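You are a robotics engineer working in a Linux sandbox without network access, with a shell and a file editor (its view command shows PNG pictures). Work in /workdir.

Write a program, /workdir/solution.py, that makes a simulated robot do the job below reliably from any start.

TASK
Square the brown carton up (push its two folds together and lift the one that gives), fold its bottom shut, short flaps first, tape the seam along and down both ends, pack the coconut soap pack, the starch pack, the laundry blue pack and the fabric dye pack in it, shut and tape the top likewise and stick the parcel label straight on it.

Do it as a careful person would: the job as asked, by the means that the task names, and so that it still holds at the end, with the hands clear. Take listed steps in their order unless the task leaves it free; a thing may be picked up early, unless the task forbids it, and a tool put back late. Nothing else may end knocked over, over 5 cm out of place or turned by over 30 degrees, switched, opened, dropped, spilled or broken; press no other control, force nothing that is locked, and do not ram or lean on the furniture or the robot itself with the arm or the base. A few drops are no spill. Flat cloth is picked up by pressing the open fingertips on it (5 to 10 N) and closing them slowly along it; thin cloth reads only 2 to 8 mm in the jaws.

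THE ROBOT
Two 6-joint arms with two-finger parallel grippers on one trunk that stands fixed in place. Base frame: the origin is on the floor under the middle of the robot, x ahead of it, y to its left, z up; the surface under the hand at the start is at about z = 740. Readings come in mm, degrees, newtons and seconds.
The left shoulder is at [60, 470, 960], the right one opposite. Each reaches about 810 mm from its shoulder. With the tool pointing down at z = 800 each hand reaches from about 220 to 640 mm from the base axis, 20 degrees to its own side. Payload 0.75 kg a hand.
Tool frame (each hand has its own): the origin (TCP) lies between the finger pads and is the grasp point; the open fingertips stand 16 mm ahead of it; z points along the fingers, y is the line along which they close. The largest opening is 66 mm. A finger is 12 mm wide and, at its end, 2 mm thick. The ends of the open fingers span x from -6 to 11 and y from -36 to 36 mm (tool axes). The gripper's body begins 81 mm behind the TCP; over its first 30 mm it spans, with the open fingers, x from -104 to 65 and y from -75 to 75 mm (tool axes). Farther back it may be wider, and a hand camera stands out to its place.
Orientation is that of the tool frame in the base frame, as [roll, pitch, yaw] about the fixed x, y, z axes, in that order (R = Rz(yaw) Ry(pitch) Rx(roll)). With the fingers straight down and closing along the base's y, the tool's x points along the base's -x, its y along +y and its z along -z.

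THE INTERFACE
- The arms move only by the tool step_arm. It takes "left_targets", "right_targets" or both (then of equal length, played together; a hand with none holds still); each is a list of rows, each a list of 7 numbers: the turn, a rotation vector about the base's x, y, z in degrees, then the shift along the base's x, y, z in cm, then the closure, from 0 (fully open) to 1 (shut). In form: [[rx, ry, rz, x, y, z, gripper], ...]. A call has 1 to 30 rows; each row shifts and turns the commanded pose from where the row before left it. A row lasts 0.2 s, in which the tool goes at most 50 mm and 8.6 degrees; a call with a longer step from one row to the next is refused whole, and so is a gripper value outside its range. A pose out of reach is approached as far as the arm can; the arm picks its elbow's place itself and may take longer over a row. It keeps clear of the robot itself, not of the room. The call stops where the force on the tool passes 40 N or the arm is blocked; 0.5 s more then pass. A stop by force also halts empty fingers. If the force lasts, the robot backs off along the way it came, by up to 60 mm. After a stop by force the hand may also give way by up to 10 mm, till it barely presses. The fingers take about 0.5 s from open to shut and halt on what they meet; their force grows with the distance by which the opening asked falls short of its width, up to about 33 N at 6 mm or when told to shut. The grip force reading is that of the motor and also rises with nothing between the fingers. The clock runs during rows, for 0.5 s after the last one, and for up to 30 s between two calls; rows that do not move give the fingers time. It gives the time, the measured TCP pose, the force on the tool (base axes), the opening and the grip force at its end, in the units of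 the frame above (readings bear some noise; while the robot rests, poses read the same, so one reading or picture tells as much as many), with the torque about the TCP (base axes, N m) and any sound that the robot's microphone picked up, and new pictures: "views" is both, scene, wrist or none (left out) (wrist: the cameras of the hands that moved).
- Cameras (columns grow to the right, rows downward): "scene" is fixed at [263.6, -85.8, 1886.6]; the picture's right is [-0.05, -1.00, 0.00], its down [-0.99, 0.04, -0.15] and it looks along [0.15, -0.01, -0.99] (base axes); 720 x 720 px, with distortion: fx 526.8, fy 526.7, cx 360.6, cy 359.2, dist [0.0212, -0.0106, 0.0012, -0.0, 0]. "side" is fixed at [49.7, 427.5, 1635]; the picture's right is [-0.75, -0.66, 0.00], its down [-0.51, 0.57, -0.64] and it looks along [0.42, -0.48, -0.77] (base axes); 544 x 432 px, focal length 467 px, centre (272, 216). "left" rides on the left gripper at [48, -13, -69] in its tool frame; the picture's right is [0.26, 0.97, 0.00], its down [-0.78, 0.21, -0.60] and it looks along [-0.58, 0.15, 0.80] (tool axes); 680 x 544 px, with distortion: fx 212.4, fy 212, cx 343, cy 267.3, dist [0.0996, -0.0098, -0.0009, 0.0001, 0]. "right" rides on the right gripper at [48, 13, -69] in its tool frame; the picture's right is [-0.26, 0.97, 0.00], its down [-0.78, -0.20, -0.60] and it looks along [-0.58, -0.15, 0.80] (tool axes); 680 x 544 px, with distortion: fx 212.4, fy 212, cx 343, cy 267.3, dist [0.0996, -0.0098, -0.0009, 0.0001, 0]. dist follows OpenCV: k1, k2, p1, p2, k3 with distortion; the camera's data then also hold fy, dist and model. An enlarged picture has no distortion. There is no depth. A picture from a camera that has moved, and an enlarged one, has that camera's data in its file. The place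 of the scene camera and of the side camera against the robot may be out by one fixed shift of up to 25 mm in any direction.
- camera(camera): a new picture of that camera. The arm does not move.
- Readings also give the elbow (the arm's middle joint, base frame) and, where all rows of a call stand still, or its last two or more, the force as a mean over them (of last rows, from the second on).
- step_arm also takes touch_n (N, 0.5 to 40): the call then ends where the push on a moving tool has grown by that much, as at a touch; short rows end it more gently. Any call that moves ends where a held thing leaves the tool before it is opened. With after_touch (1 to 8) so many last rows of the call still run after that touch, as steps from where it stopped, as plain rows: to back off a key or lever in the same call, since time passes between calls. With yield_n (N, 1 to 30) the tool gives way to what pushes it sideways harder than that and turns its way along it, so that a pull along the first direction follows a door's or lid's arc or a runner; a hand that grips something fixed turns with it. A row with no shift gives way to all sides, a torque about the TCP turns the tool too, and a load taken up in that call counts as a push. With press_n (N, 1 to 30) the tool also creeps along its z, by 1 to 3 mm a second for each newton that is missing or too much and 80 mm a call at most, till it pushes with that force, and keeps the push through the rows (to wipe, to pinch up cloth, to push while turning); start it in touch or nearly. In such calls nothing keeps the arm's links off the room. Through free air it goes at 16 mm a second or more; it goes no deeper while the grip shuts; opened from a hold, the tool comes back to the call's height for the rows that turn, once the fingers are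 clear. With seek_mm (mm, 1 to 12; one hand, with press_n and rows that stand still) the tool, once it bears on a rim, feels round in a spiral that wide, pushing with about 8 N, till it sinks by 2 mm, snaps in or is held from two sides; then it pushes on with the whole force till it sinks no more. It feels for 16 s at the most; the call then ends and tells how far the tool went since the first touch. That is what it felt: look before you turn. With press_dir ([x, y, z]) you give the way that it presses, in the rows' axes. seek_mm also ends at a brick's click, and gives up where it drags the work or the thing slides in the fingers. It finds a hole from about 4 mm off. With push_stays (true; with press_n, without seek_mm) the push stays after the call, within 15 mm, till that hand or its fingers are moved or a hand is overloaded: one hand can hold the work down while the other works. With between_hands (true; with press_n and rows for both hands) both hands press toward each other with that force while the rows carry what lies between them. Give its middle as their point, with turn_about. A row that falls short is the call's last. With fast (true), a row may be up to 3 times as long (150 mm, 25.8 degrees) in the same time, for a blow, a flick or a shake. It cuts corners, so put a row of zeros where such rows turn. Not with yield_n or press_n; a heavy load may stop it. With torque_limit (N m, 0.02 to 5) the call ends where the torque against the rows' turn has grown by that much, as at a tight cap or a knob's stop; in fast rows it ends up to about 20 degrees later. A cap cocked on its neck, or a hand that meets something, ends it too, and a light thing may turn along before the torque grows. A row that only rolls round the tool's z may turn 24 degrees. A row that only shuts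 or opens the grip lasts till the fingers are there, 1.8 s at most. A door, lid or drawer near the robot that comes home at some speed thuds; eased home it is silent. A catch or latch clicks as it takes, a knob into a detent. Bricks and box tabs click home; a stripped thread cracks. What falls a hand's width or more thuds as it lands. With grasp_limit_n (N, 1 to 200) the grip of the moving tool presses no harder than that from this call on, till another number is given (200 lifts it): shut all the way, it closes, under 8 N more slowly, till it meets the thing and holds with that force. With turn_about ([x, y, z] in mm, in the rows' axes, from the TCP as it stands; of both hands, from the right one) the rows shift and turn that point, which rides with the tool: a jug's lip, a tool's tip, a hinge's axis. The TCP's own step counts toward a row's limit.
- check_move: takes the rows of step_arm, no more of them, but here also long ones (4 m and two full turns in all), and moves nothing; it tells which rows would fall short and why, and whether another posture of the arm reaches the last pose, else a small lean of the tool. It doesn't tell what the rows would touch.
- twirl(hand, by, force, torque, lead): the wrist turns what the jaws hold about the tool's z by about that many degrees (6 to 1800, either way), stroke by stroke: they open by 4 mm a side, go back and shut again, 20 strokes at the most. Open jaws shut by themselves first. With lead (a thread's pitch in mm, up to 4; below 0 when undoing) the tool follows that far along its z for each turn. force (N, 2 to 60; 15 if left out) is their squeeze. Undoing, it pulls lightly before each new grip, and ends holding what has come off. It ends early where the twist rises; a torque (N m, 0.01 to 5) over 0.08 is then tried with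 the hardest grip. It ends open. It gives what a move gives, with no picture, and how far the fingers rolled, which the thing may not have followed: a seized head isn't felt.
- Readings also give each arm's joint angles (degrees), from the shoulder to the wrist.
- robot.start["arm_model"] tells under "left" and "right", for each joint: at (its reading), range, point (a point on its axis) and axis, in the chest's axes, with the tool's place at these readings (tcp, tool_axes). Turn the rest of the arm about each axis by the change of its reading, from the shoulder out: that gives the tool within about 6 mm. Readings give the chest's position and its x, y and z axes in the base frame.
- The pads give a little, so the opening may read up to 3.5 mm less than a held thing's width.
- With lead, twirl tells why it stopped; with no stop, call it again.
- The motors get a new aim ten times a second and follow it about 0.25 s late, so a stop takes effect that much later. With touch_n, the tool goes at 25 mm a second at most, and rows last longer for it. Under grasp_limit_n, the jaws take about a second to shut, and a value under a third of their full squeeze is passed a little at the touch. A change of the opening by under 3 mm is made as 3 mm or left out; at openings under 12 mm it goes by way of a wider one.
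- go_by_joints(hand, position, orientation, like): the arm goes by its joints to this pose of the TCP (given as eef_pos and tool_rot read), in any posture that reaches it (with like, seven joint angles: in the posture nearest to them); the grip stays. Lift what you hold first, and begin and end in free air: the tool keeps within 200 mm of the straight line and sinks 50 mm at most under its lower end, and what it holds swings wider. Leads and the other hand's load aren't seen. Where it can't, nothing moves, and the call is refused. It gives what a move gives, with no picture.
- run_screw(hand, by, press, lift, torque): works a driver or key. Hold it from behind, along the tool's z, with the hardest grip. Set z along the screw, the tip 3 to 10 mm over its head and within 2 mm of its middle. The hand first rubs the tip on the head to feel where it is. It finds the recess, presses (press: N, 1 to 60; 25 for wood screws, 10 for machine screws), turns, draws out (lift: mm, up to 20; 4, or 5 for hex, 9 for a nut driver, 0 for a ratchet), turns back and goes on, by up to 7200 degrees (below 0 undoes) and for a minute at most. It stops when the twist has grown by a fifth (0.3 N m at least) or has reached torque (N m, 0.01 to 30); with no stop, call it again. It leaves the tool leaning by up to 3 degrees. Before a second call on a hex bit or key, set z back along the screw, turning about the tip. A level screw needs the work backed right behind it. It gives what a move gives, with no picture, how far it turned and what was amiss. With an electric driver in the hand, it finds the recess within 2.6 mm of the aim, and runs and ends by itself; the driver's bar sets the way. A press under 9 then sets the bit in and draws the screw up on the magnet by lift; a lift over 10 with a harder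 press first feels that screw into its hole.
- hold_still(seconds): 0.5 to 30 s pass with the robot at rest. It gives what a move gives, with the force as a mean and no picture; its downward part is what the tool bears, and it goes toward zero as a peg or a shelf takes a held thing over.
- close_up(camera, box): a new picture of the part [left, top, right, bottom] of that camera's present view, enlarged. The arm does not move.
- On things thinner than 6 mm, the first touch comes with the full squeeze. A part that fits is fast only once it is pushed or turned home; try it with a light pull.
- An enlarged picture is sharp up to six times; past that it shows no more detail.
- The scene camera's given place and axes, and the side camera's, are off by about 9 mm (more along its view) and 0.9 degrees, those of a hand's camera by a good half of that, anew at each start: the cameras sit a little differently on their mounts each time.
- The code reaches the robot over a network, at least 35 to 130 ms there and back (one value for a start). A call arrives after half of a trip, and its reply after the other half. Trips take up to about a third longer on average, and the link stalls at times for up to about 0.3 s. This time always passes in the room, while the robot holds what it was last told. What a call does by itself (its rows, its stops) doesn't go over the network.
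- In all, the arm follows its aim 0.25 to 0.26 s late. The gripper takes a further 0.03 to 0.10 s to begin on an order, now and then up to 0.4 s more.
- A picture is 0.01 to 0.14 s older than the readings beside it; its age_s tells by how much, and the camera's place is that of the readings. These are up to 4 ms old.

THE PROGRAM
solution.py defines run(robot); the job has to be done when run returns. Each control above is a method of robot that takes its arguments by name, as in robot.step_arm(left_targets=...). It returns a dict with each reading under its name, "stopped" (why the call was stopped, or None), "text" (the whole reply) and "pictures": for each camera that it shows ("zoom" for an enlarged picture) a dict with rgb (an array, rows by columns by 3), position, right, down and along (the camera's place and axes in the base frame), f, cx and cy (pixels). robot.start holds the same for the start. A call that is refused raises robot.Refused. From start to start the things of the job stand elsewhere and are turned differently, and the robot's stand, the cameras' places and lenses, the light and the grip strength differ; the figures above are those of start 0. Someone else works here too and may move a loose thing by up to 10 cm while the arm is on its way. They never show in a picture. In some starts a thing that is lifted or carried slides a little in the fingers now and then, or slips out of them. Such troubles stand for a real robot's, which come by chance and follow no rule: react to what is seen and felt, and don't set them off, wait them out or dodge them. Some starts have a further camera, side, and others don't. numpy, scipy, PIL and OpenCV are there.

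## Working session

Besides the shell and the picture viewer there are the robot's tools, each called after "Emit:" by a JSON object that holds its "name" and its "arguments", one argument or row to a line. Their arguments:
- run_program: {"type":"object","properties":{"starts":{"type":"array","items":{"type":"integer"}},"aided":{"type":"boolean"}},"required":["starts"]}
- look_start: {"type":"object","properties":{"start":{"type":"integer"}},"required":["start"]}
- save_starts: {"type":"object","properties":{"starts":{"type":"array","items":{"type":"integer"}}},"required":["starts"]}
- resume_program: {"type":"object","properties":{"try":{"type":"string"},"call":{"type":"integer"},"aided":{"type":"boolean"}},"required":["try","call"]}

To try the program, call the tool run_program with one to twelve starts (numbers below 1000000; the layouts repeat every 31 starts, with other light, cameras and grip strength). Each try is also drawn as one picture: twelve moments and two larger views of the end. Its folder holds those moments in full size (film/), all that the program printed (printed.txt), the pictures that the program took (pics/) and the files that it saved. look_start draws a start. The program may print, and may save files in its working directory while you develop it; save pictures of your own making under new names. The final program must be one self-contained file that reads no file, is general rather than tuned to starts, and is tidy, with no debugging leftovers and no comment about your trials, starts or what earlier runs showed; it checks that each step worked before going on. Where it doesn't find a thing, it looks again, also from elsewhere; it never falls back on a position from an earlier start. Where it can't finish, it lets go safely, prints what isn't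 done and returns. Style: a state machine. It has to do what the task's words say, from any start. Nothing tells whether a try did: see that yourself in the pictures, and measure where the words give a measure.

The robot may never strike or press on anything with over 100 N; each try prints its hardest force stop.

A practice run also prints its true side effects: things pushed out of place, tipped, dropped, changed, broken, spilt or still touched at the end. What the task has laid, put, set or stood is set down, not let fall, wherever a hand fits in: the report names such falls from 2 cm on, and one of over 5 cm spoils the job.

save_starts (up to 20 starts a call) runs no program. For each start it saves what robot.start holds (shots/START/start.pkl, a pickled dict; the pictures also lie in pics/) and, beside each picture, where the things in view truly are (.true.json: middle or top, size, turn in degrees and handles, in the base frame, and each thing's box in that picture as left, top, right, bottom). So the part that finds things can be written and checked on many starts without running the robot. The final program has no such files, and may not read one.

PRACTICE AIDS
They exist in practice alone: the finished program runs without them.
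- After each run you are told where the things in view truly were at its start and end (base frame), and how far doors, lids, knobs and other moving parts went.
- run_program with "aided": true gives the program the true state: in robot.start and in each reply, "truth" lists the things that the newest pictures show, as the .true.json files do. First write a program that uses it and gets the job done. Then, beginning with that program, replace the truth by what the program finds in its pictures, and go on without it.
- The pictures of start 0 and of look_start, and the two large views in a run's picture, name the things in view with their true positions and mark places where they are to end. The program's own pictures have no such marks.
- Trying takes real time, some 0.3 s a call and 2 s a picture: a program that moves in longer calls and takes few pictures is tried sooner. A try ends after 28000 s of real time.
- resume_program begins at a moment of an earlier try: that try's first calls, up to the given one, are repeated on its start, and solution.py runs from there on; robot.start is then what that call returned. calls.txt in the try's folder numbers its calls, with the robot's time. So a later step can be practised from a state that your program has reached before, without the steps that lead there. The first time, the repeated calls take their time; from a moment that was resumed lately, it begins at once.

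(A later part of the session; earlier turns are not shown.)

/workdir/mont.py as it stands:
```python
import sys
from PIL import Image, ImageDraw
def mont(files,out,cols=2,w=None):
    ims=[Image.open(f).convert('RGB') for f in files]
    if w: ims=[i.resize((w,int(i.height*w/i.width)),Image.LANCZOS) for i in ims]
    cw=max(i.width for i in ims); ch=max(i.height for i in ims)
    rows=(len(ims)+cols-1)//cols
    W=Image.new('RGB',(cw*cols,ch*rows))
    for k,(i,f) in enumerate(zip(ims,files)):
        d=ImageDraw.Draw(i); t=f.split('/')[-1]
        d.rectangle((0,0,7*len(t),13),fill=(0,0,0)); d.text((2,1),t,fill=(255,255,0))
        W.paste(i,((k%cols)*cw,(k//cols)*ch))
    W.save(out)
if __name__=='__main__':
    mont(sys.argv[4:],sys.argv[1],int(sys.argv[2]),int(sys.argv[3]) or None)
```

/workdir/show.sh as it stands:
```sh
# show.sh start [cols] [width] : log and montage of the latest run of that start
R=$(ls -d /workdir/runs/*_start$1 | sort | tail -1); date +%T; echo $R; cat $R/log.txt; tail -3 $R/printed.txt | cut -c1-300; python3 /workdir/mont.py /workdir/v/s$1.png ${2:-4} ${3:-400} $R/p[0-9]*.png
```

Emit:
{"name": "run_program", "arguments": {
  "starts": [0,15,4],
  "aided": true
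}}

```text
start 0: the program ran to its end; ended at 56 s after 52 calls; force stops 0; side effects: carton is still touched; carton back is still touched; carton left is still touched; carton back top is still touched; picture: runs/014_start0/film.png
truly, at the start (base frame, mm): brown carton middle [407.0, -59.0, 742.0], turned -99.0 degrees; coconut soap pack middle [347.0, 238.0, 762.0], turned 37.0 degrees; brown carton inside top [363.0, -53.0, 818.0], turned -99.0 degrees; starch pack middle [400.0, 168.0, 761.0], turned 37.0 degrees; laundry blue pack middle [449.0, 315.0, 759.0], turned 37.0 degrees; fabric dye pack middle [502.0, 245.0, 758.0], turned 37.0 degrees; parcel label middle [483.0, -575.0, 815.0], turned -115.0 degrees; goods tray middle [425.0, 241.0, 745.0], turned -53.0 degrees; brown carton back bottom flap middle [296.0, -194.0, 751.0], turned to 0.0 degrees (shut 90.0, open 0.0); brown carton back wall middle [384.0, -208.0, 751.0], turned to 178.0 degrees (shut 90.0, open 0.0); brown carton front bottom flap middle [319.0, -46.0, 742.0], turned to 0.0 degrees (shut 90.0, open 0.0); brown carton left bottom flap middle [328.0, -12.0, 748.0], turned to 0.0 degrees (shut 90.0, open 0.0); brown carton left wall middle [412.0, -25.0, 748.0], turned to 2.0 degrees (shut 90.0, open 0.0); brown carton back top flap middle [472.0, -221.0, 751.0], turned to 0.0 degrees (shut 90.0, open 0.0); brown carton front top flap middle [495.0, -73.0, 742.0], turned to 0.0 degrees (shut 90.0, open 0.0); brown carton left top flap middle [496.0, -38.0, 748.0], turned to 0.0 degrees (shut 90.0, open 0.0)
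truly, at the end (base frame, mm): brown carton middle [399.0, -15.0, 748.0], turned -113.0 degrees; coconut soap pack middle [349.0, 245.0, 762.0], turned 40.0 degrees; brown carton inside top [363.0, 1.0, 828.0], turned -113.0 degrees; starch pack middle [406.0, 178.0, 761.0], turned 40.0 degrees; laundry blue pack middle [447.0, 328.0, 759.0], turned 40.0 degrees; fabric dye pack middle [504.0, 261.0, 758.0], turned 40.0 degrees; parcel label middle [483.0, -575.0, 815.0], turned -115.0 degrees; brown carton left wall middle [414.0, 18.0, 763.0], turned to 8.3 degrees (shut 90.0, open 0.0); brown carton right top flap middle [405.0, -218.0, 754.0], turned to 2.0 degrees (shut 90.0, open 0.0); brown carton right wall middle [327.0, -185.0, 759.0], turned to 8.3 degrees (shut 90.0, open 0.0); brown carton left bottom flap middle [336.0, 51.0, 769.0], turned to 0.0 degrees (shut 90.0, open 0.0); brown carton left top flap middle [492.0, -15.0, 757.0], turned to -1.8 degrees (shut 90.0, open 0.0); brown carton back wall middle [343.0, -152.0, 773.0], turned to 171.7 degrees (shut 90.0, open 0.0); brown carton back top flap middle [424.0, -187.0, 768.0], turned to -1.7 degrees (shut 90.0, open 0.0); brown carton front bottom flap middle [317.0, 20.0, 755.0], turned to 0.1 degrees (shut 90.0, open 0.0); brown carton front top flap middle [480.0, -49.0, 743.0], turned to 2.6 degrees (shut 90.0, open 0.0)
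truly, parts that move: brown carton back bottom flap turns from 90 (shut) to 0 (open) degrees: 0 at the start, 0 to 0 on the way, 0 at the end; brown carton back wall turns from 90 (shut) to 0 (open) degrees: 178 at the start, 171.7 to 178 on the way, 171.7 at the end; brown carton front bottom flap turns from 90 (shut) to 0 (open) degrees: 0 at the start, 0 to 0.1 on the way, 0.1 at the end; brown carton left bottom flap turns from 90 (shut) to 0 (open) degrees: 0 at the start, 0 to 0 on the way, 0 at the end; brown carton left wall turns from 90 (shut) to 0 (open) degrees: 2 at the start, 2 to 8.3 on the way, 8.3 at the end; brown carton back top flap turns from 90 (shut) to 0 (open) degrees: 0 at the start, -1.7 to 0 on the way, -1.7 at the end; brown carton front top flap turns from 90 (shut) to 0 (open) degrees: 0 at the start, 0 to 2.6 on the way, 2.6 at the end; brown carton left top flap turns from 90 (shut) to 0 (open) degrees: 0 at the start, -1.8 to 0 on the way, -1.8 at the end

start 15: the program ran to its end; ended at 35 s after 37 calls; force stops 0; side effects: carton is still touched; carton back is still touched; carton left is still touched; picture: runs/014_start15/film.png
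truly, at the start (base frame, mm): brown carton middle [446.0, -10.0, 742.0], turned -90.0 degrees; coconut soap pack middle [427.0, 347.0, 762.0], turned -34.0 degrees; brown carton inside top [401.0, -10.0, 818.0], turned -90.0 degrees; starch pack middle [377.0, 274.0, 761.0], turned -34.0 degrees; laundry blue pack middle [533.0, 274.0, 759.0], turned -34.0 degrees; fabric dye pack middle [483.0, 202.0, 758.0], turned -34.0 degrees; parcel label middle [420.0, -522.0, 815.0], turned -90.0 degrees; brown carton back bottom flap middle [357.0, -160.0, 751.0], turned to 0.0 degrees (shut 90.0, open 0.0); brown carton back wall middle [446.0, -160.0, 751.0], turned to 178.0 degrees (shut 90.0, open 0.0); brown carton front bottom flap middle [357.0, -10.0, 742.0], turned to 0.0 degrees (shut 90.0, open 0.0); brown carton left bottom flap middle [361.0, 25.0, 748.0], turned to 0.0 degrees (shut 90.0, open 0.0); goods tray middle [455.0, 274.0, 745.0], turned -124.0 degrees; brown carton left wall middle [446.0, 25.0, 748.0], turned to 2.0 degrees (shut 90.0, open 0.0); brown carton back top flap middle [535.0, -160.0, 751.0], turned to 0.0 degrees (shut 90.0, open 0.0); brown carton front top flap middle [535.0, -10.0, 742.0], turned to 0.0 degrees (shut 90.0, open 0.0); brown carton left top flap middle [531.0, 25.0, 748.0], turned to 0.0 degrees (shut 90.0, open 0.0)
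truly, at the end (base frame, mm): brown carton middle [460.0, 5.0, 742.0], turned -91.0 degrees; coconut soap pack middle [427.0, 347.0, 762.0], turned -34.0 degrees; brown carton inside top [416.0, 5.0, 819.0], turned -91.0 degrees; starch pack middle [377.0, 274.0, 761.0], turned -34.0 degrees; laundry blue pack middle [533.0, 274.0, 759.0], turned -34.0 degrees; fabric dye pack middle [483.0, 202.0, 758.0], turned -34.0 degrees; parcel label middle [420.0, -522.0, 815.0], turned -90.0 degrees; brown carton left wall middle [461.0, 45.0, 771.0], turned to 19.6 degrees (shut 90.0, open 0.0); brown carton right wall middle [457.0, -177.0, 767.0], turned to 19.6 degrees (shut 90.0, open 0.0); brown carton back wall middle [457.0, -137.0, 796.0], turned to 160.4 degrees (shut 90.0, open 0.0); brown carton left top flap middle [546.0, 43.0, 771.0], turned to 0.0 degrees (shut 90.0, open 0.0); brown carton left bottom flap middle [376.0, 46.0, 771.0], turned to 0.0 degrees (shut 90.0, open 0.0); brown carton right top flap middle [541.0, -178.0, 767.0], turned to -0.0 degrees (shut 90.0, open 0.0); brown carton right bottom flap middle [372.0, -175.0, 767.0], turned to -0.0 degrees (shut 90.0, open 0.0); blue tape gun middle [451.0, -368.0, 769.0], turned 0.0 degrees; brown carton back top flap middle [546.0, -138.0, 796.0], turned to 0.0 degrees (shut 90.0, open 0.0)
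truly, parts that move: brown carton back bottom flap turns from 90 (shut) to 0 (open) degrees: 0 at the start, 0 to 0 on the way, 0 at the end; brown carton back wall turns from 90 (shut) to 0 (open) degrees: 178 at the start, 160.4 to 178 on the way, 160.4 at the end; brown carton front bottom flap turns from 90 (shut) to 0 (open) degrees: 0 at the start, 0 to 0 on the way, 0 at the end; brown carton left bottom flap turns from 90 (shut) to 0 (open) degrees: 0 at the start, 0 to 0 on the way, 0 at the end; brown carton left wall turns from 90 (shut) to 0 (open) degrees: 2 at the start, 2 to 19.6 on the way, 19.6 at the end; brown carton back top flap turns from 90 (shut) to 0 (open) degrees: 0 at the start, 0 to 0 on the way, 0 at the end; brown carton front top flap turns from 90 (shut) to 0 (open) degrees: 0 at the start, 0 to 0.3 on the way, 0.3 at the end; brown carton left top flap turns from 90 (shut) to 0 (open) degrees: 0 at the start, 0 to 0 on the way, 0 at the end

start 4: the program ran to its end; ended at 70 s after 65 calls; force stops 0; side effects: none; picture: runs/014_start4/film.png
truly, at the start (base frame, mm): brown carton middle [446.0, 40.0, 742.0], turned -90.0 degrees; coconut soap pack middle [499.0, 308.0, 762.0], turned 55.0 degrees; brown carton inside top [401.0, 40.0, 818.0], turned -90.0 degrees; starch pack middle [572.0, 259.0, 761.0], turned 55.0 degrees; laundry blue pack middle [572.0, 414.0, 759.0], turned 55.0 degrees; fabric dye pack middle [644.0, 364.0, 758.0], turned 55.0 degrees; parcel label middle [420.0, -472.0, 815.0], turned -90.0 degrees; brown carton back bottom flap middle [357.0, -110.0, 751.0], turned to 0.0 degrees (shut 90.0, open 0.0); brown carton back wall middle [446.0, -110.0, 751.0], turned to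 178.0 degrees (shut 90.0, open 0.0); brown carton front bottom flap middle [357.0, 40.0, 742.0], turned to 0.0 degrees (shut 90.0, open 0.0); brown carton left bottom flap middle [361.0, 75.0, 748.0], turned to 0.0 degrees (shut 90.0, open 0.0); brown carton left wall middle [446.0, 75.0, 748.0], turned to 2.0 degrees (shut 90.0, open 0.0); brown carton back top flap middle [535.0, -110.0, 751.0], turned to 0.0 degrees (shut 90.0, open 0.0); goods tray middle [572.0, 336.0, 745.0], turned -35.0 degrees; brown carton left top flap middle [531.0, 75.0, 748.0], turned to 0.0 degrees (shut 90.0, open 0.0); brown carton front top flap middle [535.0, 40.0, 742.0], turned to 0.0 degrees (shut 90.0, open 0.0)
truly, at the end (base frame, mm): brown carton middle [452.0, 42.0, 742.0], turned -91.0 degrees; coconut soap pack middle [499.0, 308.0, 762.0], turned 55.0 degrees; brown carton inside top [408.0, 44.0, 818.0], turned -91.0 degrees; starch pack middle [572.0, 259.0, 761.0], turned 55.0 degrees; laundry blue pack middle [572.0, 414.0, 759.0], turned 55.0 degrees; fabric dye pack middle [644.0, 364.0, 758.0], turned 55.0 degrees; parcel label middle [420.0, -472.0, 815.0], turned -90.0 degrees; brown carton left wall middle [453.0, 78.0, 748.0], turned to 2.0 degrees (shut 90.0, open 0.0); blue tape gun middle [455.0, -327.0, 769.0], turned -3.0 degrees; brown carton left bottom flap middle [368.0, 80.0, 748.0], turned to 0.0 degrees (shut 90.0, open 0.0); brown carton right wall middle [448.0, -143.0, 744.0], turned to 2.0 degrees (shut 90.0, open 0.0); brown carton right bottom flap middle [363.0, -140.0, 744.0], turned to -0.0 degrees (shut 90.0, open 0.0); brown carton back wall middle [449.0, -107.0, 751.0], turned to 178.0 degrees (shut 90.0, open 0.0); brown carton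 front bottom flap middle [364.0, 45.0, 742.0], turned to 0.0 degrees (shut 90.0, open 0.0); brown carton back bottom flap middle [360.0, -105.0, 751.0], turned to 0.0 degrees (shut 90.0, open 0.0); brown carton left top flap middle [538.0, 75.0, 748.0], turned to 0.0 degrees (shut 90.0, open 0.0)
truly, parts that move: brown carton back bottom flap turns from 90 (shut) to 0 (open) degrees: 0 at the start, 0 to 0 on the way, 0 at the end; brown carton back wall turns from 90 (shut) to 0 (open) degrees: 178 at the start, 178 to 178 on the way, 178 at the end; brown carton front bottom flap turns from 90 (shut) to 0 (open) degrees: 0 at the start, 0 to 0 on the way, 0 at the end; brown carton left bottom flap turns from 90 (shut) to 0 (open) degrees: 0 at the start, 0 to 0 on the way, 0 at the end; brown carton left wall turns from 90 (shut) to 0 (open) degrees: 2 at the start, 2 to 2 on the way, 2 at the end; brown carton back top flap turns from 90 (shut) to 0 (open) degrees: 0 at the start, 0 to 0 on the way, 0 at the end; brown carton left top flap turns from 90 (shut) to 0 (open) degrees: 0 at the start, 0 to 0 on the way, 0 at the end; brown carton front top flap turns from 90 (shut) to 0 (open) degrees: 0 at the start, 0 to 0 on the way, 0 at the end
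```

```bash
cd /workdir && for s in 0 15 4; do sh show.sh $s 5 330 2>/dev/null| grep -v TRUTH; done
```

```text
16:34:51
/workdir/runs/014_start0
CASE wedge 28 -2 2
231 R [247.3 10.3] L [-123.8 1.5] F 19.0 -14.0 a 2.0 tilt 1
225 R [244.7 19.5] L [-126.3 1.4] F 26.0 -15.0 a 2.0 tilt 2
220 R [241.5 28.7] L [-128.2 1.1] F 28.0 -17.0 a 2.0 tilt 4
215 R [238.8 37.7] L [-130.4 1.5] F 31.0 -19.0 a 2.0 tilt 5
211 R [236.3 48.5] L [-131.9 1.5] F 33.0 -18.0 a 2.0 tilt 7
208 R [234.1 63.7] L [-132.2 1. ] F 35.0 -18.0 a 2.0 tilt 9
CASE wedge 28 1 2
231 R [245.4 11.2] L [-125.9 1.9] F 18.0 -13.0 a 2.0 tilt 1
225 R [241.7 21.4] L [-128.5 1.8] F 21.0 -14.0 a 2.0 tilt 3
220 R [240.4 30.5] L [-129.4 1.6] F 26.0 -18.0 a 2.0 tilt 4
215 R [238. 40.2] L [-131.4 1.4] F 29.0 -19.0 a 2.0 tilt 6
211 R [235.2 52.2] L [-132.4 1.3] F 31.0 -20.0 a 2.0 tilt 8
208 R [230.8 64.9] L [-134.9 1.1] F 30.0 -20.0 a 2.0 tilt 10
CASE open 0 1 2
231 R [251.9 9.7] L [-127.3 8.1] F 19.0 -12.0 a 2.0 tilt 4
225 R [247.7 19. ] L [-130.2 7.8] F 22.0 -14.0 a 8.3 tilt 4
16:34:51
/workdir/runs/014_start15
CASE open 0 -2 2
231 R [256. 11.] L [-118.5 3. ] F 16.0 -12.0 a 2.0 tilt 1
225 R [253.6 18.5] L [-120.7 2.9] F 18.0 -13.0 a 2.0 tilt 2
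220 R [252.1 28. ] L [-122.3 2.8] F 19.0 -14.0 a 2.0 tilt 4
215 R [249.7 38.8] L [-122.9 2.8] F 21.0 -15.0 a 2.0 tilt 5
211 R [247.1 51.7] L [-123.8 2.7] F 22.0 -16.0 a 2.0 tilt 7
208 R [244.2 66.4] L [-124.7 2.6] F 23.0 -15.0 a 2.0 tilt 10
CASE open 0 1.5 7
231 R [254.5 13.4] L [-119.4 2.8] F 19.0 -11.0 a 2.0 tilt 1
225 R [251.5 20.9] L [-121.5 3. ] F 13.0 -12.0 a 2.0 tilt 2
220 R [249.5 28.8] L [-122.9 3. ] F 18.0 -12.0 a 2.0 tilt 3
215 R [247.2 40.1] L [-123.8 2.9] F 20.0 -13.0 a 2.0 tilt 5
211 R [240.4 54.2] L [-125.4 2.8] F 17.0 -13.0 a 19.6 tilt 0
16:34:51
/workdir/runs/014_start4
CASE open 20 -2 2
231 R [253.6 9. ] L [-118.1 -0.3] F 16.0 -9.0 a 2.0 tilt 1
225 R [251.4 17.3] L [-120.3 -0.4] F 18.0 -11.0 a 2.0 tilt 2
220 R [248.9 27.4] L [-121.8 -0.5] F 22.0 -13.0 a 2.0 tilt 4
215 R [246.3 37.2] L [-123.1 -0.5] F 23.0 -14.0 a 2.0 tilt 5
211 R [243.5 48.5] L [-124.3 -0.2] F 25.0 -15.0 a 2.0 tilt 7
208 R [241.2 62.5] L [-125. -0.2] F 24.0 -16.0 a 2.0 tilt 9
CASE open 20 1.5 2
231 R [249.4 6.8] L [-123.2 0. ] F 13.0 -12.0 a 2.0 tilt 1
225 R [246.3 16.9] L [-125.6 -0.2] F 15.0 -13.0 a 2.0 tilt 2
220 R [244.8 25.5] L [-126.2 0.1] F 18.0 -14.0 a 2.0 tilt 4
215 R [242.8 36.3] L [-127.1 0. ] F 20.0 -16.0 a 2.0 tilt 5
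211 R [240.8 46.9] L [-127.8 0. ] F 22.0 -16.0 a 2.0 tilt 7
208 R [238.5 61.6] L [-128.5 0. ] F 22.0 -17.0 a 2.0 tilt 9
CASE wedge 24 -2 2
231 R [250.9 5.4] L [-118.9 -0.8] F 18.0 -11.0 a 2.0 tilt 0
225 R [248.4 13.7] L [-121. -0.6] F 20.0 -14.0 a 2.0 tilt 1
220 R [246.3 23.6] L [-123.2 -0.7] F 23.0 -14.0 a 2.0 tilt 3
215 R [244.4 33. ] L [-123.9 -0.7] F 27.0 -16.0 a 2.0 tilt 4
211 R [242.5 46. ] L [-124.8 -0.8] F 30.0 -16.0 a 2.0 tilt 6
208 R [240.8 60.2] L [-124.8 -0.8] F 29.0 -15.0 a 2.0 tilt 9
```

```bash
cd /workdir && cat dev/lib1.py
```

```text
import numpy as np, cv2, pickle, time, re
from PIL import Image
from scipy.spatial.transform import Rotation as Rot
np.set_printoptions(precision=1,suppress=True,linewidth=160)
def log(*a):
    with open('log.txt','a') as f: print(re.sub(r'\[ ','[',re.sub(r'  +',' ',' '.join(str(x) for x in a))),file=f)
def V(*a): return np.array(a,float)
def unit(v): v=np.asarray(v,float); return v/np.linalg.norm(v)
def rv(x): return Rot.from_rotvec(x,degrees=True).as_matrix()
def rot(axis,deg): return rv(unit(axis)*deg)
def rpy(a): return Rot.from_euler('xyz',a,degrees=True).as_matrix()
def sin(a): return np.sin(np.radians(a))
def cos(a): return np.cos(np.radians(a))
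def frame(z,y):
    z=unit(z); y=np.asarray(y,float); y=unit(y-z*(y@z)); return np.stack([np.cross(y,z),y,z],1)
DOWN=frame([0,0,-1],[0,1,0])
X,Y,Z=np.eye(3)
def Rz(a): c,s=cos(a),sin(a); return np.array([[c,-s,0],[s,c,0],[0,0,1]])
def Ry(a): c,s=cos(a),sin(a); return np.array([[c,0,s],[0,1,0],[-s,0,c]])
SH={'left':V(60,470,960),'right':V(60,-470,960)}; SG={'left':-1,'right':1}
LO=V(-175,-104,2,-175,-105,-175); HI=V(175,70,178,175,126,175)
L1,L2,L3,A1=305.94,300.0,199.7,11.31
FR=V(.2,1.1,.5,.22,.23,.28)
CAL={0:{'left':([0.74,-0.12,-0.33,-0.81,0.89,1.56],[4.85,4.07,-0.92]),'right':([-0.92,0.23,-0.4,1.79,-1.38,-0.37],[-8.46,1.43,0.32])},
 4:{'left':([1.45,0.98,-1.46,-4.44,-2.69,1.37],[-14.58,1.23,-0.88]),'right':([-0.33,0.38,-0.41,0.21,2.49,-1.48],[4.45,1.76,0.08])},
 15:{'left':([-0.13,0.07,-0.28,1.43,2.52,0.66],[9.3,6.28,2.04]),'right':([0.65,0.07,-0.07,-2.56,0.3,2.55],[-1,3.64,-1.36])}}
def fk(h,q):
    s=SG[h]; B=Rz(s*q[0]); F=B@Ry(q[1]+q[2]); R=F@Rz(s*q[3])@Ry(q[4])@Rz(s*q[5])
    return SH[h]+(B@Ry(q[1]+A1))[:,2]*L1+F[:,2]*L2+R[:,2]*L3,R
def wrap(a): return (a+180)%360-180
def iks(h,p,R):
    s=SG[h]; w=p-R[:,2]*L3-SH[h]; d=np.linalg.norm(w)
    if d>L1+L2-1: return []
    q1=np.degrees(np.arctan2(w[1],w[0])); a=np.degrees(np.arctan2(np.hypot(w[0],w[1]),w[2]))
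    b=np.degrees(np.arccos((L1*L1+d*d-L2*L2)/(2*L1*d))); e=np.degrees(np.arccos((d*d-L1*L1-L2*L2)/(2*L1*L2)))
    q2=a-b-A1; q3=e+A1; M=(Rz(q1)@Ry(q2+q3)).T@R
    q5=np.degrees(np.arccos(np.clip(M[2,2],-1,1))); q4=np.degrees(np.arctan2(M[1,2],M[0,2])); q6=np.degrees(np.arctan2(M[2,1],-M[2,0]))
    return [V(s*q1,q2,q3,s*q4,q5,s*q6),V(s*q1,q2,q3,wrap(s*q4+180),-q5,wrap(s*q6+180))]
def margin(q): return min((q-LO).min(),(HI-q).min())
def ik(h,p,R,near):
    c=iks(h,p,R)
    if not c: return None
    for q in c: q[[3,5]]=near[[3,5]]+wrap(q[[3,5]]-near[[3,5]])
    return min(c,key=lambda q:np.abs(q-near).sum())
def sag(h,q):
    s=SG[h]; F=Rz(s*q[0])@Ry(q[1]+q[2]); t=np.cross(fk(h,q)[1][:,2],-Z); f=sin(q[1]+q[2])
    return V(0,1.2*sin(q[1]+A1)+.55*f,.4*f,.55*s*t@F[:,2],.15*t@(F@Rz(s*q[3]))[:,1],0)
def ang(A,B): return np.degrees(Rot.from_matrix(A@B.T).magnitude())
class Arm:
    def __init__(s,h,cal):
        s.h=h; s.off=V(*cal[0]); s.base=V(*cal[1]); s.side=np.zeros(6); s.trim=np.zeros(6); s.g=0.
    def true(s,q): p,R=fk(s.h,q+s.off); return p+s.base,R
    def solve(s,p,R,near):
        q=ik(s.h,p-s.base,R,near+s.off); return None if q is None else q-s.off
    def sync(s,cmd,q): s.cmd=cmd; s.aim=q.copy(); s.trim=np.zeros(6); s.side=np.clip((ik(s.h,*cmd,q)+sag(s.h,q)-q)/FR,-1,1); s.trim=ik(s.h,*cmd,q)+sag(s.h,q)-q-s.side*FR
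SCN={0:263.6,4:-89.0,15:97.6}
GUN={0:([374.,-422,769],-3),4:([357.,-332,769],0),15:([357.,-382,769],0)}
class Bot:
    def __init__(s,robot,state=None):
        s.r=robot; s.last=robot.start; s.n=0; s.truth={}; s.take(robot.start); s.states={}
        if state:
            s.n=state[0]; s.M=state[2]; s.A={h:Arm(h,CAL[s.M['start']][h]) for h in SH}
            for h in SH: s.A[h].__dict__.update(state[1][h])
            return
        P=robot.start['pictures']; start=min(SCN,key=lambda k:abs(SCN[k]-P['scene']['position'][0]))
        s.M=dict(start=start,T0=s.truth,cams={k:dict({a:b for a,b in P[k].items() if a!='rgb'},shape=P[k]['rgb'].shape) for k in ('scene','side') if k in P})
        s.A={h:Arm(h,CAL[start][h]) for h in SH}
        for h,a in s.A.items():
            p=V(350,-450*SG[h],1080)
            s.last=robot.go_by_joints(hand=h,position=list(p),orientation=[180,0,180]); s.n+=1; a.sync((p,DOWN),s.q(h)); a.trim*=0
    def take(s,r):
        if r.get('truth'): s.truth={t['name'].replace('brown carton','c').replace('blue tape ',''):t for t in r['truth']}
    def mark(s):
        s.states[s.n]=(s.n,{h:pickle.loads(pickle.dumps(a.__dict__)) for h,a in s.A.items()},pickle.loads(pickle.dumps(s.M))); pickle.dump(s.states,open('states.pkl','wb'))
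    def look(s,name,P,mm=250,cam='side',also=()):
        c=s.M['cams'][cam]; s.pic(cam,name,boxat(c,P,c['f']*mm/np.linalg.norm(P-c['position']))); s.tell(*also)
    def read(s,h): return V(*s.last[h+'_eef_pos']), rpy(s.last[h+'_tool_rot'])
    def q(s,h):
        q=np.array(s.last[h+'_joint angles'])[[0,1,3,4,5,6]]; return q
    def pose(s,h): return s.A[h].true(s.q(h))
    def aim(s,h): return s.A[h].true(s.A[h].aim)
    def force(s,h): return V(*s.last[h+'_contact_force'])
    def go(s,left=None,right=None,v=25,w=6,**kw):
        W={h:([x] if isinstance(x,tuple) else list(x)) for h,x in (('left',left),('right',right)) if x is not None}
        W={h:[tuple(q)+(None,)*(3-len(q)) for q in x] for h,x in W.items()}
        m=max(len(x) for x in W.values()); counts=np.ones(m,int); full={}
        for h in W:
            W[h]+=[(None,None,None)]*(m-len(W[h])); p,R=s.aim(h); g=s.A[h].g; full[h]=[(p,R,g)]
            for i,(p2,R2,g2) in enumerate(W[h]):
                p2=p if p2 is None else np.asarray(p2,float); R2=R if R2 is None else R2; g=g if g2 is None else g2
                counts[i]=max(counts[i],np.ceil(np.linalg.norm(p2-p)/v-1e-6),np.ceil(ang(R2,R)/w-1e-6))
                p,R=p2,R2; full[h].append((p,R,g))
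        paths={}
        for h in W:
            paths[h]=[]; q=s.A[h].aim
            for (p,R,_),(p2,R2,g),n in zip(full[h],full[h][1:],counts):
                r=Rot.from_matrix(R2@R.T).as_rotvec(degrees=True)
                for k in range(1,n+1):
                    q=s.A[h].solve(p+(p2-p)*k/n,rv(r*k/n)@R,q); assert q is not None and margin(q)>0,('path',h,p2,q)
                    paths[h].append((q,g))
        return s.play(paths,**kw)
    def goj(s,left=None,right=None,v=35,w=7,**kw):
        T={h:tuple(x)+(None,)*(4-len(x)) for h,x in (('left',left),('right',right)) if x is not None}; Q={}
        for h,(p,R,g,near) in T.items():
            a=s.A[h]; c=[q-a.off for q in iks(h,p-a.base,R)]; assert any(margin(q)>0 for q in c),('unreachable',h,p,c)
            Q[h]=(a.aim,min([q for q in c if margin(q)>0],key=lambda q:np.abs(q-(a.aim if near is None else near)).sum()))
        n=int(max(np.abs(b-a).max() for a,b in Q.values())/10)+1
        while True:
            P={h:[fk(h,a+(b-a)*k/n) for k in range(n+1)] for h,(a,b) in Q.items()}
            if all(np.linalg.norm(b[0]-a[0])<v and ang(b[1],a[1])<w for p in P.values() for a,b in zip(p,p[1:])): break
            n+=1
        return s.play({h:[(a+(b-a)*k/n,s.A[h].g if T[h][2] is None else T[h][2]) for k in range(1,n+1)] for h,(a,b) in Q.items()},**kw)
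    def settle(s,*hs,tol=1.2,n=3):
        for i in range(n):
            todo=[h for h in hs if np.linalg.norm(s.pose(h)[0]-s.aim(h)[0])>tol]
            if not todo: break
            for h in todo:
                a=s.A[h]; e=a.aim-s.q(h); big=np.abs(e)>.1; same=np.sign(e)==np.sign(a.side)
                a.trim=np.clip(a.trim+e*big*np.where(same,.9,.5),-.7,.7); a.side=np.where(big,np.sign(e)*np.where(same,np.maximum(np.abs(a.side),.8),.5),a.side)
            s.play({h:[(s.A[h].aim,s.A[h].g)] for h in todo})
    def play(s,paths,say=True,**kw):
        rows={h:[] for h in paths}; hist={}
        for h,P in paths.items():
            a=s.A[h]; side=a.side; aim=a.aim; hist[h]=[(a.cmd,aim,side,a.g)]
            for q,g in P:
                side=np.clip(side+(q-aim)/.15,-1,1); aim=q
                hist[h].append((fk(h,np.clip(q-sag(h,q)+FR*side+a.trim,LO,HI)),q,side,g))
        N=len(P); H={h:[hist[h][0]] for h in paths}
        for k in range(1,N+1):
            m=max(int(max(np.linalg.norm(x[k][0][0]-x[k-1][0][0])/49,ang(x[k][0][1],x[k-1][0][1])/8.5))+1 for x in hist.values())
            for h,x in hist.items():
                (p,R),(p2,R2)=x[k-1][0],x[k][0]; r=Rot.from_matrix(R2@R.T).as_rotvec(degrees=True)
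                for j in range(1,m+1):
                    rows[h].append([float(y) for y in (*r/m,*(p2-p)/10/m,x[k][3])]); H[h].append(((p+(p2-p)*j/m,rv(r*j/m)@R),x[k-1][1]+(x[k][1]-x[k-1][1])*j/m,*x[k][2:]))
        N=len(rows[h]); views=kw.pop('views',None)
        for i in range(0,N,30):
            a={h+'_targets':rows[h][i:i+30] for h in paths}
            if views and i+30>=N: a['views']=views
            s.last=s.r.step_arm(**a,**kw); s.n+=1; s.take(s.last)
            for h in paths: a=s.A[h]; a.cmd,a.aim,a.side,a.g=H[h][min(i+30,N)]
            odd={k:v for k,v in s.last.items() if not k.startswith(('left_','right_','chest','stopped','stops so')) and 'allow a turn' not in k and k not in('t','text','pictures','truth')}
            if odd: log('  NOTE',odd)
            st=s.last['stopped']
            if st or any('out of reach' in k for k in odd):
                log('  STOP',st)
                for h in paths:
                    a=s.A[h]; p=s.read(h)[0]
                    if st and 'now the measured' in st: a.cmd=s.read(h); a.aim=s.q(h); a.side=np.clip(sag(h,a.aim)/FR,-1,1); a.trim*=0; continue
                    best=None; P=H[h][i:i+31]
                    for x,y in zip(P,P[1:]):
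                        a0=x[0][0]; d=y[0][0]-a0; f=np.clip((p-a0)@d/max(d@d,1e-9),0,1); e=np.linalg.norm(a0+f*d-p)
                        if best is None or e<best[0]: best=(e,(a0+f*d,x[0][1] if f<.5 else y[0][1]),x[1]+f*(y[1]-x[1]),y[2])
                    a.cmd,a.aim,a.side=best[1:]
                break
        if say: s.say(paths)
        s.mark()
        return s.last
    def say(s,hs=('left','right')):
        for h in hs:
            p,R=s.pose(h); p2,R2=s.aim(h)
            log(f"#{s.n} t{s.last['t']:.0f} {h[0]} p{p.round().astype(int)} e{(p-p2).round().astype(int)} er{ang(R,R2):.1f} F{s.force(h).round().astype(int)} T{(100*V(*s.last[h+'_wrist_torque'])).round().astype(int)} g{s.last[h+'_grip_width']} q{s.q(h).round().astype(int)}")
    def wait(s,t): s.last=s.r.hold_still(seconds=t); s.n+=1; s.take(s.last); s.mark()
    def pic(s,cam,name=None,box=None):
        r=s.r.camera(camera=cam) if box is None else s.r.close_up(camera=cam,box=[int(x) for x in box]); s.n+=1; s.mark()
        p=r['pictures'][cam if box is None else 'zoom']; s.take(r)
        if name:
            name=f'p{s.n:03d}_{name}'
            Image.fromarray(p['rgb']).save(name+'.png'); pickle.dump(({k:v for k,v in p.items() if k!='rgb'},{k:v for k,v in s.last.items() if k!='pictures'},r.get('truth')),open(name+'.pkl','wb'))
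        return p
    def carton(s):
        t=s.truth; c=V(*t['c']['centre']); v=V(*t['c inside']['top'])-c
        W=[V(*x['axis']) for k,x in t.items() if k.endswith(' wall')]; W=unit(np.mean([x*np.sign(-x@v) for x in W],0))
        n=unit(v-W*(v@W)); return c,np.cross(W,n),W,n
    def tell(s,*names):
        t=s.truth
        log('   TRUTH',' '.join(f"{k[2:].replace(' bottom','B').replace(' top','T').replace(' flap','').replace(' wall','W')}={v['now']:.0f}" for k,v in sorted(t.items()) if 'now' in v),*[(n,[int(x) for x in t[n]['centre']],t[n].get('yaw'),t[n].get('tilt')) for n in ('c',)+names if n in t])
def project(c,P):
    P=np.atleast_2d(P)-c['position']; d=P@c['along']; x=P@c['right']/d; y=P@c['down']/d
    if 'dist' in c:
        k1,k2,p1,p2,k3=c['dist']; r2=x*x+y*y; f=1+r2*(k1+r2*(k2+r2*k3))
        x,y=x*f+2*p1*x*y+p2*(r2+2*x*x),y*f+p1*(r2+2*y*y)+2*p2*x*y
    return np.stack([c['cx']+c['f']*x,c['cy']+c.get('fy',c['f'])*y],1)
def boxat(c,P,half):
    u,v=project(c,P)[0]; H,W=c['shape'][:2]; hv=half*H/W
    u=np.clip(u,half,W-half); v=np.clip(v,hv,H-hv)
    return [u-half,v-hv,u+half,v+hv]
def tip(p,R,g=None,y=0): return (p-R[:,2]*16-R[:,1]*y,R,g)
STATE=None
```

```bash
cd /workdir && cat dev/steps.py && cat dev/e10.py && cat dev/e9.py && cat mk.py show.sh
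```

```text
def flat(v): v=np.array(v,float); v[2]=0; return unit(v)
def lean(h,p,t,y=None):
    d=flat(p-SH[h]); return frame(-Z*cos(t)+d*sin(t),np.cross(Z,d) if y is None else y)
def nearer(p): return min(SH,key=lambda h:np.linalg.norm((p-SH[h])[:2]))
def park(b,*hs): b.goj(**{h:(V(330,-380*SG[h],1050),DOWN) for h in hs})
def view(b,n,P=None,mm=230,also=()):
    if P is None: c,u,w,n_=b.carton(); P=c+n_*75
    b.look(n,P,mm,'side',also)
def skew(b):
    t=b.truth; return np.mean([t[k]['now'] if 'left' in k or 'right' in k else 180-t[k]['now'] for k in t if k.endswith(' wall')])
def square(b):
    c=b.M['T0']['c']; C=V(*c['centre']); C[2]=740; u=Rz(c['yaw'])@X; w=np.cross(Z,u)
    P=lambda a,z,s=0: C+u*a+Z*z+w*s
    RL=frame(-Z*cos(28)+u*sin(28),-u); rr=lambda t: frame(-Z*cos(t)-u*sin(t),-w); RR=rr(0)
    b.goj(left=tip(P(-120,100),RL,1.0),right=tip(P(276,100),RR,.3))
    b.go(left=tip(P(-120,15),RL),right=tip(P(276,15),RR),v=15)
    b.go(left=tip(P(-120,-2),RL),right=tip(P(276,3),RR),v=5)
    x=258; b.go(right=tip(P(x,3),RR),v=5)
    err=lambda: (b.pose('right')[0]-b.aim('right')[0])@u
    while err()<12 and x>225: x-=5; b.go(right=tip(P(x,3),RR),v=5)
    view(b,'b')
    for z in (10,17,24,31):
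        b.go(right=tip(P(x,z),RR),v=4); view(b,'z%d'%z)
        if skew(b)>5: break
    else: raise AssertionError('no pop')
    arc=lambda a: tip(P(min(x,118+150*cos(a)-12),150*sin(a)-8),rr(np.interp(a,[20,60],[0,25])))
    b.go(right=[arc(a) for a in (25,35,45,55,65,72)],v=10); view(b,'s70')
    b.go(right=tip(P(215,145),rr(25)),v=10); view(b,'t0')
    b.go(left=tip(P(-160,100),RL),right=tip(P(230,220),rr(25)),v=15); view(b,'t1')
    b.go(left=tip(P(-160,230),RL))
def shear(b,amax):
    c,u,w,n=b.carton(); a0=skew(b); C=c-Z*1.75; h=nearer(C+u*75*cos(a0)); o=60*SG[h]; R=lean(h,C,30)
    top=lambda a,d: tip(C+u*(o+150*cos(a))+Z*(150*sin(a)+7+d),R,1.)
    b.goj(**{h:top(a0,40)}); b.go(**{h:top(a0,-3)},v=8)
    b.go(**{h:[top(a,-3) for a in np.linspace(a0,amax,8)]},v=8); view(b,'o%d'%amax)
    b.go(**{h:[top(a,-3) for a in np.linspace(amax,amax-8,3)]+[top(amax-8,60)]},v=8); b.wait(1); view(b,'r%d'%amax)
def claw(h,O,F,e,beta,gap,at=(0,0)):
    u=F[:,0]*SG[h]; e=F@e; R=frame(-u*cos(beta)-e*sin(beta),np.cross(u,e))
    k=R[:,0]@-u; p=O+F@V(0,*at)+u*(113.5+gap+8.5*abs(k))-R[:,0]*2.5
    return tip(p,R,0.)
def carry(b,poses,**kw):
    b.go(**{h:[claw(h,*p) for p in poses] for h in SH},**kw)
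def stand(b,goal,yaw):
    c,u,w,n=b.carton(); O=c+n*76.75; F=np.stack([u,w,n],1); e=V(0,-sin(30),cos(30))
    b.goj(**{h:claw(h,O+Z*120,F,e,35,25) for h in SH})
    carry(b,[(O,F,e,35,25)],v=15); carry(b,[(O,F,e,35,-5)],v=5); view(b,'sq')
    F1=Rz(yaw)@np.stack([X,-Z,Y],1); r=Rot.from_matrix(F1@F.T).as_rotvec(degrees=True); O1=V(*goal,740+127.5)
    carry(b,[(O+Z*90,F,e,35,-5)],v=10); view(b,'up')
    carry(b,[(O+Z*90+(O1+Z*40-O-Z*90)*k,rv(r*k)@F,e,35,-5) for k in np.linspace(0,1,19)[1:]],v=15); view(b,'turned')
    carry(b,[(O1-Z*2,F1,e,35,-5)],v=6); carry(b,[(O1,F1,e,35,25)],v=6); view(b,'stood')
    carry(b,[(O1+Z*120,F1,e,35,40)])
def upright(b):
    c,u,w,n=b.carton(); O=c+n*76.75; u=flat(u); u=u*np.sign(-u[1]); return O,u,np.cross(Z,u)
def shorts(b,amax):
    O,u,n=upright(b)
    def at(h,a,r,off=0):
        s=u*SG[h]; R=frame(-Z*cos(30)-s*sin(30),np.cross(s,Z)); d=Z*cos(a)-s*sin(a); m=s*cos(a)+Z*sin(a)
        return tip(O+Z*46.5+s*110+d*r+m*(3.5+6+off),R,.6)
    b.goj(**{h:at(h,0,130,20) for h in SH}); b.go(**{h:at(h,0,55,15) for h in SH},v=15)
    for am in amax:
        b.go(**{h:[at(h,a,np.interp(a,[0,90],[55,42])) for a in np.linspace(0,am,10)] for h in SH},v=10); view(b,'f%d'%am)
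        b.go(**{h:[at(h,a,np.interp(a,[0,90],[55,42])) for a in np.linspace(am,0,6)] for h in SH},v=15); b.wait(1); view(b,'fr%d'%am)
    b.go(**{h:at(h,0,150,20) for h in SH})
def run(robot):
    b=Bot(robot,STATE); st=b.M['start']; C0=V(*b.truth['c']['centre'])
    RLf=lambda u,t: frame(-Z*cos(t)+u*sin(t),-u)
    cases={0:(('wedge',28,-2,2),('wedge',28,1,2),('open',0,1,2)),15:(('open',0,-2,2),('open',0,1.5,7),('wedge',20,-2,2),('wedge',20,1.5,2)),4:(('open',20,-2,2),('open',20,1.5,2),('wedge',24,-2,2))}[st]
    for name,t,zl,z0 in cases:
        C=V(*b.truth['c']['centre']); C[2]=740; u=Rz(b.truth['c']['yaw'])@X; w=np.cross(Z,u); s0=0 if st==0 or (name=='open' and t==0) else -25
        P=lambda a,z: C+u*a+Z*z+w*s0
        RL=RLf(u,30); RR,g={'open':(frame(-Z*cos(t)-u*sin(t),-w),.7),'wedge':(RLf(u,-t),1.)}[name]; o=6 if name=='open' else 2
        log('CASE',name,t,zl,z0)
        b.goj(left=tip(P(-118,60),RL,1.0),right=tip(P(268+o,70),RR,g),say=False)
        b.go(left=tip(P(-118,zl),RL),right=tip(P(266+o,z0+3),RR),v=8,say=False)
        b.go(right=tip(P(244+o,z0+2),RR),v=5,say=False)
        for x,z in ((231,16),(225,26),(220,36),(215,46),(211,57),(208,70)):
            r=b.go(right=tip(P(x+o,z),RR),v=6,say=False); b.pic('right'); a=skew(b)
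            p,R=b.pose('right'); p=p+R[:,2]*16-C; l,R=b.pose('left'); l=l+R[:,2]*16-C
            log(x,'R',V(p@u,p[2]),'L',V(l@u,l[2]),'F',(b.force('right')@u).round(),(b.force('left')@u).round(),'a',round(a,1),'tilt',b.truth['c']['tilt'])
            if a>5: view(b,'pop'); return
            if r['stopped'] or np.linalg.norm(b.force('right'))>36: break
        b.go(right=tip(P(245+o,8),RR),v=8,say=False); b.go(right=tip(P(272+o,8),RR),v=8,say=False); b.go(right=tip(P(272+o,80),RR),say=False)
        b.go(left=[tip(P(-130,3),RL),tip(P(-114+(C0-C)@u,3),RL)],v=6,say=False)
        b.go(left=[tip(P(-125,3),RL),tip(P(-130,60),RL)],say=False); b.pic('right')
def run(robot):
    b=Bot(robot,STATE)
    try:
        square(b); shear(b,100); park(b,'left','right')
        stand(b,{0:(380,-180),4:(380,-30),15:(380,-60)}[b.M['start']],-90)
        shorts(b,(90,115,135))
    except AssertionError as e: log('ERR',e)
"""mk.py exp.py [run call]: builds solution.py from lib + experiment (+ saved arm state for a resume)"""
import sys,pickle,base64,glob
src=open('dev/lib1.py').read()+open('dev/steps.py').read()
if len(sys.argv)>2:
    st=pickle.load(open(glob.glob(f'runs/{sys.argv[2]}*/states.pkl')[0],'rb'))[int(sys.argv[3])]
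    src+=f"import base64\nSTATE=pickle.loads(base64.b64decode({base64.b64encode(pickle.dumps(st))!r}))\n"
open('solution.py','w').write(src+open(sys.argv[1]).read())
# show.sh start [cols] [width] : log and montage of the latest run of that start
R=$(ls -d /workdir/runs/*_start$1 | sort | tail -1); date +%T; echo $R; cat $R/log.txt; tail -3 $R/printed.txt | cut -c1-300; python3 /workdir/mont.py /workdir/v/s$1.png ${2:-4} ${3:-400} $R/p[0-9]*.png
```

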